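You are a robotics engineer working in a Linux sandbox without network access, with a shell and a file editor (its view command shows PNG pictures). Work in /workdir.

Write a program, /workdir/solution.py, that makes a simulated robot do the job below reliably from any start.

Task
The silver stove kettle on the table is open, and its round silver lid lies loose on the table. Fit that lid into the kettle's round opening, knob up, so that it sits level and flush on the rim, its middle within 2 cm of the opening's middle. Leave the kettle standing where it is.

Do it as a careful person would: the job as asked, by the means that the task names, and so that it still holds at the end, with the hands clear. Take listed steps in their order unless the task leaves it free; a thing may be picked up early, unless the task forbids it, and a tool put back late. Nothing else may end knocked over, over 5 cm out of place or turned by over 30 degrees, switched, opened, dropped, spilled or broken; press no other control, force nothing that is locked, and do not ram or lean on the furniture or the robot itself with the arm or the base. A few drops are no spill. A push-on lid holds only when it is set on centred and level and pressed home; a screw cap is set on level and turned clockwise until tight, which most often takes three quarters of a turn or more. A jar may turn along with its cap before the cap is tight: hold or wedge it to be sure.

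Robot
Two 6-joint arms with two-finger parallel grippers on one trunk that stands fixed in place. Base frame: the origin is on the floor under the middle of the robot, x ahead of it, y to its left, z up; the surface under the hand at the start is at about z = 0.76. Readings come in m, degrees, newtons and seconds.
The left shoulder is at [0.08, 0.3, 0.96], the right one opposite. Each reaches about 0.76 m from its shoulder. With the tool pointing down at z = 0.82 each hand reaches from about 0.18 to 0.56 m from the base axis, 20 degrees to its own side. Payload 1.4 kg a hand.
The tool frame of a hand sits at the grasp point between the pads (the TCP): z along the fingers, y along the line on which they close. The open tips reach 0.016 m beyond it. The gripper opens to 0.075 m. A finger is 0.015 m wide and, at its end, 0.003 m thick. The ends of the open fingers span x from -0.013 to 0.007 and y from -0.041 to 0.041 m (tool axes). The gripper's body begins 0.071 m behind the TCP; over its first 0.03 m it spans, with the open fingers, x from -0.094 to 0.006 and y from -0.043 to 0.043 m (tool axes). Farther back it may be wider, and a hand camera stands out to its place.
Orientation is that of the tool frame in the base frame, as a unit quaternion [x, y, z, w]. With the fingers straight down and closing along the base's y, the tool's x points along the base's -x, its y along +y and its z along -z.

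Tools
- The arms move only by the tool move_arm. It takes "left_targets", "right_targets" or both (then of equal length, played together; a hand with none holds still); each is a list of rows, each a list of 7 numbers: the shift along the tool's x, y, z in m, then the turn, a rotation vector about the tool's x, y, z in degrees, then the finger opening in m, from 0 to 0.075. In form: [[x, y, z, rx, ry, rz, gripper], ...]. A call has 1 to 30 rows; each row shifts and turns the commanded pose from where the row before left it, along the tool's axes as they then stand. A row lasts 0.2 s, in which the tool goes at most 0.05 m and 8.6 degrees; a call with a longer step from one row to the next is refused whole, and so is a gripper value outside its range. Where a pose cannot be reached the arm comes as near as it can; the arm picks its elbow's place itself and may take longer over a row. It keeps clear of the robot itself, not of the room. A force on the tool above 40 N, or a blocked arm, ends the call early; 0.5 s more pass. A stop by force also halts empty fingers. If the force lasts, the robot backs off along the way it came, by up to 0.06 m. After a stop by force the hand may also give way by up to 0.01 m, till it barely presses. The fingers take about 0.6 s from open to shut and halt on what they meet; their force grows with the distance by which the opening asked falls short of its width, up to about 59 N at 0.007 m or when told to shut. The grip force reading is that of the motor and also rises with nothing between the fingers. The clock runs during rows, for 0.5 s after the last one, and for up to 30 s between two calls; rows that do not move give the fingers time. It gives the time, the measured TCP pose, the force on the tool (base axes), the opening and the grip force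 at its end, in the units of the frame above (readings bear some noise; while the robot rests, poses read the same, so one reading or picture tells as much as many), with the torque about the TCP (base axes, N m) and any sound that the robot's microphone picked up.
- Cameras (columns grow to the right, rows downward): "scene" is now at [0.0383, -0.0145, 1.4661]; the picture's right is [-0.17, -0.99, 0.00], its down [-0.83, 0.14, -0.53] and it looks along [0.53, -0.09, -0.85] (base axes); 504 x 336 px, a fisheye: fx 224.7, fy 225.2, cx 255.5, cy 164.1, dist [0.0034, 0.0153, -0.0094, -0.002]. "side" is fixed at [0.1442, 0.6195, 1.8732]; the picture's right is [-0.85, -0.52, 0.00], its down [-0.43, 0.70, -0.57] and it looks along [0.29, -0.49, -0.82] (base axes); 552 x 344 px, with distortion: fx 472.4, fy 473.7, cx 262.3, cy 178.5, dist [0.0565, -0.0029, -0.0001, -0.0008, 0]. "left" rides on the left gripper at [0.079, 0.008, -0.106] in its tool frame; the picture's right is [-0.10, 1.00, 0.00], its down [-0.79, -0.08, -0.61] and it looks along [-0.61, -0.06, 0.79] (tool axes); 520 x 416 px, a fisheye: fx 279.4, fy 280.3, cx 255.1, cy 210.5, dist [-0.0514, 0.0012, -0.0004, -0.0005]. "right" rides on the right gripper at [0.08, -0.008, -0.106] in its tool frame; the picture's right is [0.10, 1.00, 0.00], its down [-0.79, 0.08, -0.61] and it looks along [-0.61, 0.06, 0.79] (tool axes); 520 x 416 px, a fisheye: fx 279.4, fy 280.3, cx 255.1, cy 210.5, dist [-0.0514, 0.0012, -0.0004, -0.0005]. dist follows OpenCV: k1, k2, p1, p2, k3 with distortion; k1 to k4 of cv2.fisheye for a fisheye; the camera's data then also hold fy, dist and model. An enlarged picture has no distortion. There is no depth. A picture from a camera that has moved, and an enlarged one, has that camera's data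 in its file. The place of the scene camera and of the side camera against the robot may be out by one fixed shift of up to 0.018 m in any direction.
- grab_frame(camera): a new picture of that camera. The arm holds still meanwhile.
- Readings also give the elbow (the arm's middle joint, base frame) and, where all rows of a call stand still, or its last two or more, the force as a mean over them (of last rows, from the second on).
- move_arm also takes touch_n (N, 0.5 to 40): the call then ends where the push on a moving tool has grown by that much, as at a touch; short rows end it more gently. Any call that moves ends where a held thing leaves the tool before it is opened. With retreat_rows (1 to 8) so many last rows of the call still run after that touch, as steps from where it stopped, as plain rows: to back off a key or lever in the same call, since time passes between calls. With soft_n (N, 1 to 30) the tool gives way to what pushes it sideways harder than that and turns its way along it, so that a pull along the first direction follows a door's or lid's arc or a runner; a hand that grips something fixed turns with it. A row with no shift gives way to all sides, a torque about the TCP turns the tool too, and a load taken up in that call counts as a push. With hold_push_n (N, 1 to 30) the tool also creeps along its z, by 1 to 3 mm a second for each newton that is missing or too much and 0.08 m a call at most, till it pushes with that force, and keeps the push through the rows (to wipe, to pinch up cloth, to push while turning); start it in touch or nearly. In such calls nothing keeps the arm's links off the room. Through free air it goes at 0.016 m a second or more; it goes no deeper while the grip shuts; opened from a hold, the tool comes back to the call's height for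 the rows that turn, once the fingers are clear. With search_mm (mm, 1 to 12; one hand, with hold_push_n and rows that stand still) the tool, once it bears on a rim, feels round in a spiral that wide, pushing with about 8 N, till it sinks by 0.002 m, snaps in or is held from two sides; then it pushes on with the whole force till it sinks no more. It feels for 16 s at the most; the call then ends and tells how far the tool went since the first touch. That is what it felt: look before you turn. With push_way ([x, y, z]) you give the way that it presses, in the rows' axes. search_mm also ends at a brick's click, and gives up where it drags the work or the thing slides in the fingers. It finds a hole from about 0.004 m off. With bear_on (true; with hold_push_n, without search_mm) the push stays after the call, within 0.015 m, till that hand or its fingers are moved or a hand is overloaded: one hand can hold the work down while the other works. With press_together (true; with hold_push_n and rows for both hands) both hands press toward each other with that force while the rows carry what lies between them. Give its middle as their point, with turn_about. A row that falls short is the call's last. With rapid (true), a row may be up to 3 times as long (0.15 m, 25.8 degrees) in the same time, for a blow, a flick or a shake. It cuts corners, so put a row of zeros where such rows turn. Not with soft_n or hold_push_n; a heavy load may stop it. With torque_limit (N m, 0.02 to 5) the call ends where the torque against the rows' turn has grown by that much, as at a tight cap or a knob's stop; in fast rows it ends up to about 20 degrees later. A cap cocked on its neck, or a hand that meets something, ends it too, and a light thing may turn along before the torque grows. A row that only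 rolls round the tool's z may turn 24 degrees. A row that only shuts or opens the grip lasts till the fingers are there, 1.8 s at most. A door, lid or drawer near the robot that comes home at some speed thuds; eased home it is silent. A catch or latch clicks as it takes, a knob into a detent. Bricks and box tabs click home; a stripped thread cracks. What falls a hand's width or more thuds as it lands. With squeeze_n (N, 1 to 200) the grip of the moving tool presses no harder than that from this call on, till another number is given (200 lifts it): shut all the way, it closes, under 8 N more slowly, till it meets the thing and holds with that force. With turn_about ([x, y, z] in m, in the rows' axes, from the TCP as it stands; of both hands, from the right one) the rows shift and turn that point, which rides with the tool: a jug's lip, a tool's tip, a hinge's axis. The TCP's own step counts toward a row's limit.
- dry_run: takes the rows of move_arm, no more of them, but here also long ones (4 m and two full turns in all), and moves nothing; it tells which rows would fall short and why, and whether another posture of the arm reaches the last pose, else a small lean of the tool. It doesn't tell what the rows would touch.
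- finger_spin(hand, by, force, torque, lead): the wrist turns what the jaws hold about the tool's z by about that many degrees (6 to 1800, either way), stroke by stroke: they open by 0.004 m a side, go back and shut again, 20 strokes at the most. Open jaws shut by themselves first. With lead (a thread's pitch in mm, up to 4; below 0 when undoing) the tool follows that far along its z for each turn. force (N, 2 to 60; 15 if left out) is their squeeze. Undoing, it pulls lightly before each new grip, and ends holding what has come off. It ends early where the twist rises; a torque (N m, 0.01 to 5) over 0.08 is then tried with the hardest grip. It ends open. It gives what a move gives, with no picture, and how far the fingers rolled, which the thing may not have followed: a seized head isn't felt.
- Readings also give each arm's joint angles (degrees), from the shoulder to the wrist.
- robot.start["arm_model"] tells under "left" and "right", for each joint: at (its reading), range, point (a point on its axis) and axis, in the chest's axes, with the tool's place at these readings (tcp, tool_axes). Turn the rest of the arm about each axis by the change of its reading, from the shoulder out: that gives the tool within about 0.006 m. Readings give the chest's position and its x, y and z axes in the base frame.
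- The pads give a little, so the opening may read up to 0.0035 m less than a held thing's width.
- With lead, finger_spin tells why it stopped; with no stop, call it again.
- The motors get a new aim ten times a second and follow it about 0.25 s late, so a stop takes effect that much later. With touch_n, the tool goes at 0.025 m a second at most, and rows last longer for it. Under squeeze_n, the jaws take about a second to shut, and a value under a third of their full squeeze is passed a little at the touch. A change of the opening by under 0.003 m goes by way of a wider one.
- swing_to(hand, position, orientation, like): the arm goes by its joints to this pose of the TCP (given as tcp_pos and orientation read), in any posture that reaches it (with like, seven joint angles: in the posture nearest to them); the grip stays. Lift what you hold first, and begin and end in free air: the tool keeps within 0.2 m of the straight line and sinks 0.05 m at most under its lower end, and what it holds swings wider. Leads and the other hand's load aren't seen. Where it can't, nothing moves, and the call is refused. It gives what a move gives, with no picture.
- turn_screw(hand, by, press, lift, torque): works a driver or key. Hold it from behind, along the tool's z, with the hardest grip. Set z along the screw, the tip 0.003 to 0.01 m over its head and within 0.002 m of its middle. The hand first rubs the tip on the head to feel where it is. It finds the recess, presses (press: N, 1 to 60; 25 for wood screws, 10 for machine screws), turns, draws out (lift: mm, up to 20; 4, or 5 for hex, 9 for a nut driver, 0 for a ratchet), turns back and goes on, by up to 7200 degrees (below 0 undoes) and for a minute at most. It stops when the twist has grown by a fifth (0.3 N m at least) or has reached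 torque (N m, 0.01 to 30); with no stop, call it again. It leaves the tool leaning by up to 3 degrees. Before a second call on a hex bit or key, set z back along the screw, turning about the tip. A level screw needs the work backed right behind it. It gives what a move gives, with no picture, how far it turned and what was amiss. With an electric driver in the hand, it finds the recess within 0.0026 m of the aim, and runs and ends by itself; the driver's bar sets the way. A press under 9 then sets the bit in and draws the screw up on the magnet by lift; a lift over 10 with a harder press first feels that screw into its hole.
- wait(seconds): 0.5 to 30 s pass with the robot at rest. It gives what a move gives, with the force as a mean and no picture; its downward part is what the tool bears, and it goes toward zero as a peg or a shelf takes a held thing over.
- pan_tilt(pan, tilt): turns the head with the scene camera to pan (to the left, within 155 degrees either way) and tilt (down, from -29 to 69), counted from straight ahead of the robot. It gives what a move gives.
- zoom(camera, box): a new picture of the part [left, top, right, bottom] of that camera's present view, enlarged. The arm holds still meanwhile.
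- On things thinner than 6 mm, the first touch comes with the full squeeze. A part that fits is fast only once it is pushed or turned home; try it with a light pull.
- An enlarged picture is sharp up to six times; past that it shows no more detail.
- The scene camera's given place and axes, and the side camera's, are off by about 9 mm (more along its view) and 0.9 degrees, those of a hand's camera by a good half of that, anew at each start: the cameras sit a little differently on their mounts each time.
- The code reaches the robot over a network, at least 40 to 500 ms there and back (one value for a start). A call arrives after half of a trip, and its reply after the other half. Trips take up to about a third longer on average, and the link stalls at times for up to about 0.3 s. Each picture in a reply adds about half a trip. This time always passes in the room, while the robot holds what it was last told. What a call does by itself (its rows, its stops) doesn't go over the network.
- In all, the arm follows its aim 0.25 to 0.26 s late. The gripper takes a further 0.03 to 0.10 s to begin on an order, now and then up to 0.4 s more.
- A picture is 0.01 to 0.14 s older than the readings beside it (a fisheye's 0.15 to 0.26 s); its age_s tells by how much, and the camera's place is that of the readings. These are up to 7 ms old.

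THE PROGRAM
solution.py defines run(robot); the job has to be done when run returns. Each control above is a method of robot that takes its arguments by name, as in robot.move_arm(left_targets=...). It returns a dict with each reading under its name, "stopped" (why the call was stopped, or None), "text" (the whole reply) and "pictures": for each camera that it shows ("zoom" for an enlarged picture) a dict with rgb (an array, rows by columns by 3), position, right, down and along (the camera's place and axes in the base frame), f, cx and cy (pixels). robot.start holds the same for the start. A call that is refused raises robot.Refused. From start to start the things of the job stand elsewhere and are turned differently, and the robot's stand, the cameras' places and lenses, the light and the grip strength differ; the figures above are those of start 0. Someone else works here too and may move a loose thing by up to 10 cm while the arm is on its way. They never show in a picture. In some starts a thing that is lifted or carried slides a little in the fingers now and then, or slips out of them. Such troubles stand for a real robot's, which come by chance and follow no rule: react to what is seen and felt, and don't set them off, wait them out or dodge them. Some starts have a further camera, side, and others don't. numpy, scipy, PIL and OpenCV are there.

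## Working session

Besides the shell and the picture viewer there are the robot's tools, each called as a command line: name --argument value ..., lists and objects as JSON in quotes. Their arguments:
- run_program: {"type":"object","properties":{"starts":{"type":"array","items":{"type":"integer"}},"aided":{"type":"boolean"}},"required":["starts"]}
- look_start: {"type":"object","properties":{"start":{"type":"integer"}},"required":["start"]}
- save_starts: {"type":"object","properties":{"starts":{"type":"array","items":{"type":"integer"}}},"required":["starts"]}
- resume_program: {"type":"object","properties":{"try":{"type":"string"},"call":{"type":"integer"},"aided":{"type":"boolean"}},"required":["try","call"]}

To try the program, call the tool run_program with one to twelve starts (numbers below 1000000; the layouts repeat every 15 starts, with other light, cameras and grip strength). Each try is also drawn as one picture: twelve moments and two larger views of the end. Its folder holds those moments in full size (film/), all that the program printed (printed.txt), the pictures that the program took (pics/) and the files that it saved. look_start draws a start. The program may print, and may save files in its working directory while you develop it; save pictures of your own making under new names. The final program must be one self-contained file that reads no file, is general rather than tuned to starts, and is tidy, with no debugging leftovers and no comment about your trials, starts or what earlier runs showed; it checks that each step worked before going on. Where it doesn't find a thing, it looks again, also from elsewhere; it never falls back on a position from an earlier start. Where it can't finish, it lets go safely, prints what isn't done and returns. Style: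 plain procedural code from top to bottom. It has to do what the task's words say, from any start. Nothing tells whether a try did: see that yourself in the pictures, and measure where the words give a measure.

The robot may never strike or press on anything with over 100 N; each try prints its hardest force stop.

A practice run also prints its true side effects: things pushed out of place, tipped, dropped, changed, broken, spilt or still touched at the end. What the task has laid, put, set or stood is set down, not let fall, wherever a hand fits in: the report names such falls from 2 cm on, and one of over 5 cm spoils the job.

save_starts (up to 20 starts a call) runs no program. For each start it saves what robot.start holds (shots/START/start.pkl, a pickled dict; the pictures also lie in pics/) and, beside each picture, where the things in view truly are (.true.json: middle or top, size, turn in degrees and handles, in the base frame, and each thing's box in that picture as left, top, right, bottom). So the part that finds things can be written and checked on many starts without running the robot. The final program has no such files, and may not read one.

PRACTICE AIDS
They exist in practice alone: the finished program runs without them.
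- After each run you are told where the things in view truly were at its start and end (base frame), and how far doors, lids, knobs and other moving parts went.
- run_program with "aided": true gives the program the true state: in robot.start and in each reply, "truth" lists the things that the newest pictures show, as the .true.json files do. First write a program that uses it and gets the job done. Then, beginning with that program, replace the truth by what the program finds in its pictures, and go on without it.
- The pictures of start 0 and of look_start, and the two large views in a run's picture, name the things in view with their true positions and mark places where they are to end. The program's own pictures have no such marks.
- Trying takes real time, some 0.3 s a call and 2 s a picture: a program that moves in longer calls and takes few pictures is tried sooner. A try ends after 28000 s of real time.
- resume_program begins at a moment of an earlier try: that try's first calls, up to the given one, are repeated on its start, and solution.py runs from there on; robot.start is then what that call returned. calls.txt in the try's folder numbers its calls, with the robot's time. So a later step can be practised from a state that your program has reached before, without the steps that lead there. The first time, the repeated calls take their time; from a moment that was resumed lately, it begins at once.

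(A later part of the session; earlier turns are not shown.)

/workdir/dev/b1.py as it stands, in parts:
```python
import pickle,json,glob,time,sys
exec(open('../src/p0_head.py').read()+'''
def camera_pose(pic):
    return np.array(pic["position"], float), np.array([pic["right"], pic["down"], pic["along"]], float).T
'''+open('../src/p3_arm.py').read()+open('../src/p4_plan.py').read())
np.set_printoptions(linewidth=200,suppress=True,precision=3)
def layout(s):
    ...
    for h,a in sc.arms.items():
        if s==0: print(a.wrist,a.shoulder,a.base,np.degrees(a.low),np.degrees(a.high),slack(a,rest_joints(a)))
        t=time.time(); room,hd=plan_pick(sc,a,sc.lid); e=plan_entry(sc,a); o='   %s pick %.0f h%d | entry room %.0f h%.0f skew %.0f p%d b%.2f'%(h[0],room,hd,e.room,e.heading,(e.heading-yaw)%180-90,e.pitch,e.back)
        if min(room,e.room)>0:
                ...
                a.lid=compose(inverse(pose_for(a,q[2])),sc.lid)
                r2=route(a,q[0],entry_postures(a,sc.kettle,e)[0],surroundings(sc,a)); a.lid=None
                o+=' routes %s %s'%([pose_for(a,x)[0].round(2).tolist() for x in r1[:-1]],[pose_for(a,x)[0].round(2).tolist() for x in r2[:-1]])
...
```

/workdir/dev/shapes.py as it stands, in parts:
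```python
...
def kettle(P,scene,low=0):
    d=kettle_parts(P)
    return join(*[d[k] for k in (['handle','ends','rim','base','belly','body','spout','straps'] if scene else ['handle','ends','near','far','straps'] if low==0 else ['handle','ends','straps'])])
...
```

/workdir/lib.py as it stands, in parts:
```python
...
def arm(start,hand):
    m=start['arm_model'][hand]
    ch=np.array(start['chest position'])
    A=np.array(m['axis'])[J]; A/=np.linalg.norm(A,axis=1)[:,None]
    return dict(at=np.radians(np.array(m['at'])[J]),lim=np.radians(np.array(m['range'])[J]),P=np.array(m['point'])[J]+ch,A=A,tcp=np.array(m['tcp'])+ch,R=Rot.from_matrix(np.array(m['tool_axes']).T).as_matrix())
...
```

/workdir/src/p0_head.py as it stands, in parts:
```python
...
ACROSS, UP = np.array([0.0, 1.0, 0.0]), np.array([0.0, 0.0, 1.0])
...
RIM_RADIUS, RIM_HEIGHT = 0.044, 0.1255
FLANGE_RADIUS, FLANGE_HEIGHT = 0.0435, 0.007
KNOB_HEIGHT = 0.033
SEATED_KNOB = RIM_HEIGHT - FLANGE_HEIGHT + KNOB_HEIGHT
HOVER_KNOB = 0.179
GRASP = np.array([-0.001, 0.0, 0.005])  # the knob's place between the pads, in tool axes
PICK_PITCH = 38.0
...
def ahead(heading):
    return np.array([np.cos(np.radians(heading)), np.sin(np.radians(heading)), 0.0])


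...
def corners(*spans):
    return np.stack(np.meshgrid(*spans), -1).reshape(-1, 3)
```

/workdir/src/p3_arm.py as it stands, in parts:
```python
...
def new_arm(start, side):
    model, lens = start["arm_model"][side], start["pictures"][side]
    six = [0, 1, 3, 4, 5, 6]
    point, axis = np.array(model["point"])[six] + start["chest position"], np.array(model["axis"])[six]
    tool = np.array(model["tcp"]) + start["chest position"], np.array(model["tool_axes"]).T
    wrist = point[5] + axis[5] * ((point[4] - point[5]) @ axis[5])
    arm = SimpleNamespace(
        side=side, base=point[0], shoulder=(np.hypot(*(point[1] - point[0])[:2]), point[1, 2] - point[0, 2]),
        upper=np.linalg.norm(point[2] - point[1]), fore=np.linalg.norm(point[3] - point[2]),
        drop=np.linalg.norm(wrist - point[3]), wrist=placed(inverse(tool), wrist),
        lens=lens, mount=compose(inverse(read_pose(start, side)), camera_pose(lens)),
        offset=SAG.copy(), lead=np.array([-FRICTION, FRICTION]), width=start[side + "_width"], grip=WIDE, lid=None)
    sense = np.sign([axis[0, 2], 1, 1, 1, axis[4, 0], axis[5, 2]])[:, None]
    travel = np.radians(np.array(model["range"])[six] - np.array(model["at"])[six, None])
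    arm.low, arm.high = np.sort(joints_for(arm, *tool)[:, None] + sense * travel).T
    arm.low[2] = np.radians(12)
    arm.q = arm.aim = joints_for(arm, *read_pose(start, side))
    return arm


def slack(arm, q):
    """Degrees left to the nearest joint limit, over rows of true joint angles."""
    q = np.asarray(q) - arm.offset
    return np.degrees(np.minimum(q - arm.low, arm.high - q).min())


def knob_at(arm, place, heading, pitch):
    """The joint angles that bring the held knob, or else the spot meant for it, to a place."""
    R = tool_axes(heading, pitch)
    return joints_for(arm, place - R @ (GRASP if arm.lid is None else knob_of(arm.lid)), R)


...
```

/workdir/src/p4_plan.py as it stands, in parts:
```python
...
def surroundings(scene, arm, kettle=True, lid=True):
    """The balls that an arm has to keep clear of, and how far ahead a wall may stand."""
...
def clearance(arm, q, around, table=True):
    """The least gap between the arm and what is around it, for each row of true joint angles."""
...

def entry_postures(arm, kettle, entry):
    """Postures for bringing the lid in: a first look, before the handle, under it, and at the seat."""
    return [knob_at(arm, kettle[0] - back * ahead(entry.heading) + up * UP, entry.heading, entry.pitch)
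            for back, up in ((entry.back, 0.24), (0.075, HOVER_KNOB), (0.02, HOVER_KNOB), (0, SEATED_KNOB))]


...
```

```bash
cd /workdir/dev; cat > b2.py <<'E'
exec(open('b1.py').read().split("if __name__")[0])
for s,h,hd in [(0,'right',81-15),(5,'left',-20),(5,'right',-20),(7,'left',-9),(7,'right',-9),(10,'left',-4),(10,'right',-4),(11,'left',-85),(11,'left',-70),(11,'right',80),(11,'right',72)]:
    sc,yaw=layout(s); a=sc.arms[h]; e=SimpleNamespace(heading=hd,pitch=7,back=0.12)
    q=np.array(entry_postures(a,sc.kettle,e)); print(s,h,hd,[round(slack(a,x)) for x in q],clearance(a,q,surroundings(sc,a,kettle=False,lid=False)),np.degrees(q[0]).round(),np.degrees(q[3]).round())
E
python3 b2.py
```

```text
0 right 66 [48, 42, 14, -14] [0.149 0.088 0.088 0.061] [  26.   43.   65. -189.   40.    6.] [  33.   87.    0. -169.   32.    4.]
5 left -20 [17, 18, 25, 18] [0.022 0.035 0.074 0.056] [ -41.  -26.  145. -202.   21.    3.] [ -33.   22.  129. -234.   13.    2.]
5 right -20 [-24, 6, 10, 11] [0.06  0.066 0.076 0.061] [  72.   71.    0.  -52.  -83. -109.] [  59.   49.   70. -177.  -77.  -31.]
7 left -9 [9, 3, 14, 12] [-0.014 -0.028  0.015  0.03 ] [  18.  -54.  153. -181.  -27.   -4.] [   5.   12.  146. -241.  -14.   -2.]
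7 right -9 [-14, -14, -14, -14] [-0.004  0.005  0.054  0.047] [ 79.  74.   0. -88. -83. -76.] [  69.   85.    0. -144.  -76.  -30.]
10 left -4 [10, 5, 16, 13] [-0.007 -0.017  0.024  0.04 ] [ -38.  -48.  152. -186.   34.    5.] [ -23.   13.  144. -240.   18.    2.]
10 right -4 [9, 13, 18, 20] [0.024 0.039 0.07  0.061] [  78.   48.   47. -145.  -79.  -40.] [  65.   60.   51. -182.  -68.  -18.]
11 left -85 [-71, -63, -57, -50] [0.124 0.08  0.081 0.056] [  29.   78.    0.   -5.  -65. -164.] [  16.   84.    0.  -26.  -77. -149.]
11 left -70 [-59, -31, 5, 6] [0.141 0.088 0.083 0.061] [  31.   75.    0.  -17.  -77. -148.] [  17.   47.   67. -138.  -82.  -65.]
11 right 80 [34, 21, -14, -14] [0.09  0.082 0.086 0.059] [  33.   53.   47. -180.   46.    7.] [  41.   87.    0. -168.   39.    6.]
11 right 72 [47, 34, -14, -14] [0.112 0.088 0.083 0.06 ] [  36.   46.   60. -187.   35.    5.] [  43.   87.    0. -169.   29.    4.]
```

```bash
cd /workdir/src; python3 - <<'E'
s=open('p4_plan.py').read()
s=s[:s.index('def entry_postures')]+'''def hover_height(tilt):
    """How high the knob has to be for the low side of a tilted lid to pass over the rim."""
    return RIM_HEIGHT + 0.006 + KNOB_HEIGHT * np.cos(np.radians(tilt)) + FLANGE_RADIUS * np.sin(np.radians(tilt))


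def stand_off(scene, arm, heading, pitch, back, up, freedom):
    """The roomiest posture before the kettle whose heading and pitch differ by `freedom` degrees at most."""
    options = [(swing, dip) for swing in np.linspace(-freedom, freedom, 9) for dip in np.linspace(0, 0.6 * freedom, 4)]
    q = np.array([knob_at(arm, scene.kettle[0] - back * ahead(heading + swing) + up * UP, heading + swing, pitch + dip)
                  for swing, dip in options])
    room = np.minimum([slack(arm, row) - 3 for row in q], 400 * clearance(arm, q, surroundings(scene, arm, False, False)))
    best = np.argmax(np.minimum(room, 8) - 0.15 * np.abs(options).sum(1))
    return q[best], room[best]


def plan_entry(scene, arm, near=None):
    """The best way in under the handle, with its room to spare; below zero there is no way."""
    square = np.degrees(np.arctan2(scene.kettle[1][1, 1], scene.kettle[1][0, 1]))
    sides = [h for h in (square, square - 180 * np.sign(square)) if near is None or ahead(h) @ ahead(near) > 0]
    around, options = surroundings(scene, arm, False, False), []
    for heading, skew, pitch in corners(sides, range(-24, 25, 3), [4, 7, 11]):
        q = np.array([knob_at(arm, scene.kettle[0] - back * ahead(heading + skew) + up * UP, heading + skew, pitch)
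                      for back, up in ((0.04, 0.185), (0, SEATED_KNOB))])
        headroom = 15 - 0.45 * abs(skew) - 0.7 * (pitch - 5)
        rooms = np.array([slack(arm, q) - 1, 400 * clearance(arm, q, around).min(), headroom])
        merit = -np.exp(-rooms / [3, 3, 6]).sum() - 0.03 * abs(pitch - 7)
        options.append(SimpleNamespace(heading=heading + skew, pitch=pitch, room=rooms.min(), merit=merit))
    options = sorted(options, key=lambda entry: -entry.merit)[:8]
    for entry in options:
        entry.look, far = stand_off(scene, arm, entry.heading, entry.pitch, 0.13, 0.24, 32)
        entry.before, close = stand_off(scene, arm, entry.heading, entry.pitch, 0.075, 0.19, 16)
        entry.room = min(entry.room, far, close)
        entry.merit -= 0.5 * (np.exp(-far / 3) + np.exp(-close / 3))
    return max(options, key=lambda entry: entry.merit)


'''
open('p4_plan.py','w').write(s)
s=open('p3_arm.py').read()
s=s.replace('''    arm.low[2] = np.radians(12)
''','').replace('''    """Degrees left to the nearest joint limit, over rows of true joint angles."""
    q = np.asarray(q) - arm.offset
    return np.degrees(np.minimum(q - arm.low, arm.high - q).min())
''','''    """Degrees left to the nearest joint limit, over rows of true joint angles; 3 mm of reach count as one."""
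    q = np.atleast_2d(q)
    reach = (arm.upper + arm.fore) * (1 - np.cos(np.maximum(q[:, 2].min(), 0) / 2)) / 0.003 - 1
    return min(reach, np.degrees(np.minimum(q - arm.offset - arm.low, arm.high - q + arm.offset).min()))
''')
open('p3_arm.py','w').write(s)
s=open('p0_head.py').read().replace("HOVER_KNOB = 0.179\n","")
open('p0_head.py','w').write(s)
s=open('../dev/b1.py').read().replace("p%d b%.2f'","p%d merit %.2f'").replace("e.pitch,e.back","e.pitch,e.merit").replace("entry_postures(a,sc.kettle,e)[0]","e.look").replace("if s==0: print","if 0: print")
open('../dev/b1.py','w').write(s)
E
cd ../dev; python3 b1.py
```

```text
0 [0.636 0.185] -9.0 [ 0.558 -0.102]
   l pick 15 h-40 | entry room 3 h-75 skew 24 p7 merit -0.83 routes [[0.4, 0.16, 0.87], [0.46, 0.04, 0.85]] [[0.41, 0.11, 0.96], [0.42, 0.25, 0.95]] 2.6s
   r pick 15 h20 | entry room 3 h57 skew -24 p4 merit -0.88 routes [] [] 0.1s
1 [0.544 0.194] -32.0 [ 0.399 -0.033]
   l pick 15 h-45 | entry room 7 h46 skew -12 p7 merit -0.40 routes [[0.37, 0.2, 0.93], [0.37, 0.06, 0.88]] [] 1.2s
   r pick 15 h40 | entry room 14 h58 skew 0 p7 merit -0.10 routes [] [] 0.1s
2 [0.59  0.076] -82.0 [ 0.423 -0.201]
   l pick 15 h-55 | entry room 14 h8 skew 0 p7 merit -0.10 routes [[0.39, -0.09, 0.87]] [] 1.4s
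   r pick 15 h40 | entry room 14 h8 skew 0 p7 merit -0.10 routes [] [] 0.1s
3 [ 0.513 -0.004] 99.0 [ 0.426 -0.263]
   l pick 6 h-55 | entry room 12 h9 skew 0 p7 merit -0.11 routes [[0.37, -0.01, 0.91], [0.43, -0.21, 0.88]] [] 1.1s
   r pick 15 h35 | entry room 14 h9 skew 0 p7 merit -0.10 routes [] [[0.4, -0.28, 0.88], [0.4, -0.17, 0.9]] 1.3s
4 [0.495 0.168] 167.0 [ 0.42  -0.054]
   l pick 15 h-45 | entry room 4 h-82 skew 21 p7 merit -0.80 routes [[0.39, 0.13, 1.03], [0.4, 0.02, 0.93]] [[0.32, 0.1, 0.95], [0.31, 0.26, 1.02]] 7.1s
   r pick 15 h35 | entry room 14 h77 skew -0 p7 merit -0.10 routes [] [] 0.1s
5 [0.477 0.073] -110.0 [ 0.464 -0.192]
   l pick 15 h-50 | entry room 14 h-20 skew 0 p7 merit -0.11 routes [[0.37, 0.2, 0.93], [0.35, -0.06, 0.94]] [[0.4, -0.11, 0.91], [0.34, 0.0, 0.92]] 2.4s
   r pick 15 h15 | entry room 9 h-17 skew 3 p7 merit -0.21 routes [] [[0.4, -0.17, 0.91], [0.31, -0.02, 0.98]] 1.3s
6 [0.498 0.278] 108.0 [ 0.589 -0.074]
   l pick 14 h-35 | entry room 12 h21 skew 3 p7 merit -0.14 routes [[0.39, 0.16, 0.92], [0.48, 0.05, 0.85]] [] 1.1s
   r pick 15 h25 | entry room 8 h27 skew 9 p4 merit -0.30 routes [] [[0.51, -0.03, 0.85], [0.45, 0.04, 0.89]] 1.1s
7 [0.463 0.296] 81.0 [0.462 0.064]
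   l pick 15 h45 | entry room 7 h-21 skew -12 p7 merit -0.38 routes [[0.37, 0.16, 0.97], [0.43, 0.08, 0.9]] [[0.37, 0.04, 0.88], [0.34, 0.25, 1.01]] 3.0s
   r pick 15 h50 | entry room 0 h15 skew 24 p4 merit -1.48 routes [] [[0.43, 0.01, 0.88], [0.39, 0.13, 1.02]] 1.3s
8 [0.543 0.209] -173.0 [0.415 0.027]
   l pick 15 h-40 | entry room 7 h-68 skew 15 p7 merit -0.44 routes [[0.4, 0.29, 0.9], [0.36, 0.23, 0.87]] [[0.38, 0.12, 0.91], [0.34, 0.25, 1.01]] 2.8s
   r pick 15 h45 | entry room 8 h85 skew -12 p4 merit -0.34 routes [] [] 0.1s
9 [0.534 0.234] 65.0 [ 0.503 -0.072]
   l pick 15 h-40 | entry room 13 h-25 skew 0 p7 merit -0.11 routes [[0.41, 0.11, 0.96]] [[0.44, -0.03, 0.89], [0.34, 0.13, 0.98]] 2.2s
   r pick 15 h25 | entry room -2 h-16 skew 9 p4 merit -2.36 0.1s
10 [0.455 0.193] 86.0 [ 0.442 -0.105]
   l pick 15 h-45 | entry room 9 h5 skew 9 p7 merit -0.28 routes [[0.32, 0.1, 0.95], [0.39, -0.09, 0.87]] [[0.38, -0.05, 0.88]] 2.7s
   r pick 15 h25 | entry room 9 h-1 skew 3 p7 merit -0.17 routes [] [[0.41, -0.1, 0.89], [0.35, 0.04, 1.01]] 1.2s
11 [0.571 0.282] -175.0 [0.506 0.077]
   l pick 15 h-25 | entry room 4 h-70 skew 15 p7 merit -0.62 routes [[0.39, 0.15, 0.85]] [[0.38, 0.23, 0.98], [0.38, 0.39, 0.96]] 3.3s
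   r pick 15 h40 | entry room -2 h89 skew -6 p7 merit -2.14 0.1s
12 [0.565 0.116] 161.0 [ 0.365 -0.18 ]
   l pick 15 h-60 | entry room 4 h-88 skew 21 p7 merit -0.81 routes [[0.41, 0.11, 0.9]] [[0.37, 0.14, 0.94], [0.42, 0.25, 0.95]] 2.6s
   r pick 15 h65 | entry room 14 h71 skew 0 p7 merit -0.10 routes [] [] 0.1s
13 [0.501 0.277] 175.0 [ 0.513 -0.02 ]
   l pick 15 h-35 | entry room 3 h61 skew -24 p7 merit -0.93 routes [[0.39, 0.21, 1.0], [0.48, 0.09, 0.89]] [] 1.1s
   r pick 15 h30 | entry room 8 h76 skew -9 p7 merit -0.27 routes [] [] 0.1s
14 [0.588 0.19 ] 175.0 [ 0.444 -0.003]
   l pick 15 h-40 | entry room 4 h-77 skew 18 p7 merit -0.69 routes [[0.41, 0.29, 0.89]] [[0.4, 0.16, 0.87], [0.4, 0.28, 0.93]] 2.4s
   r pick 15 h40 | entry room 7 h73 skew -12 p4 merit -0.35 routes [] [] 0.1s
```

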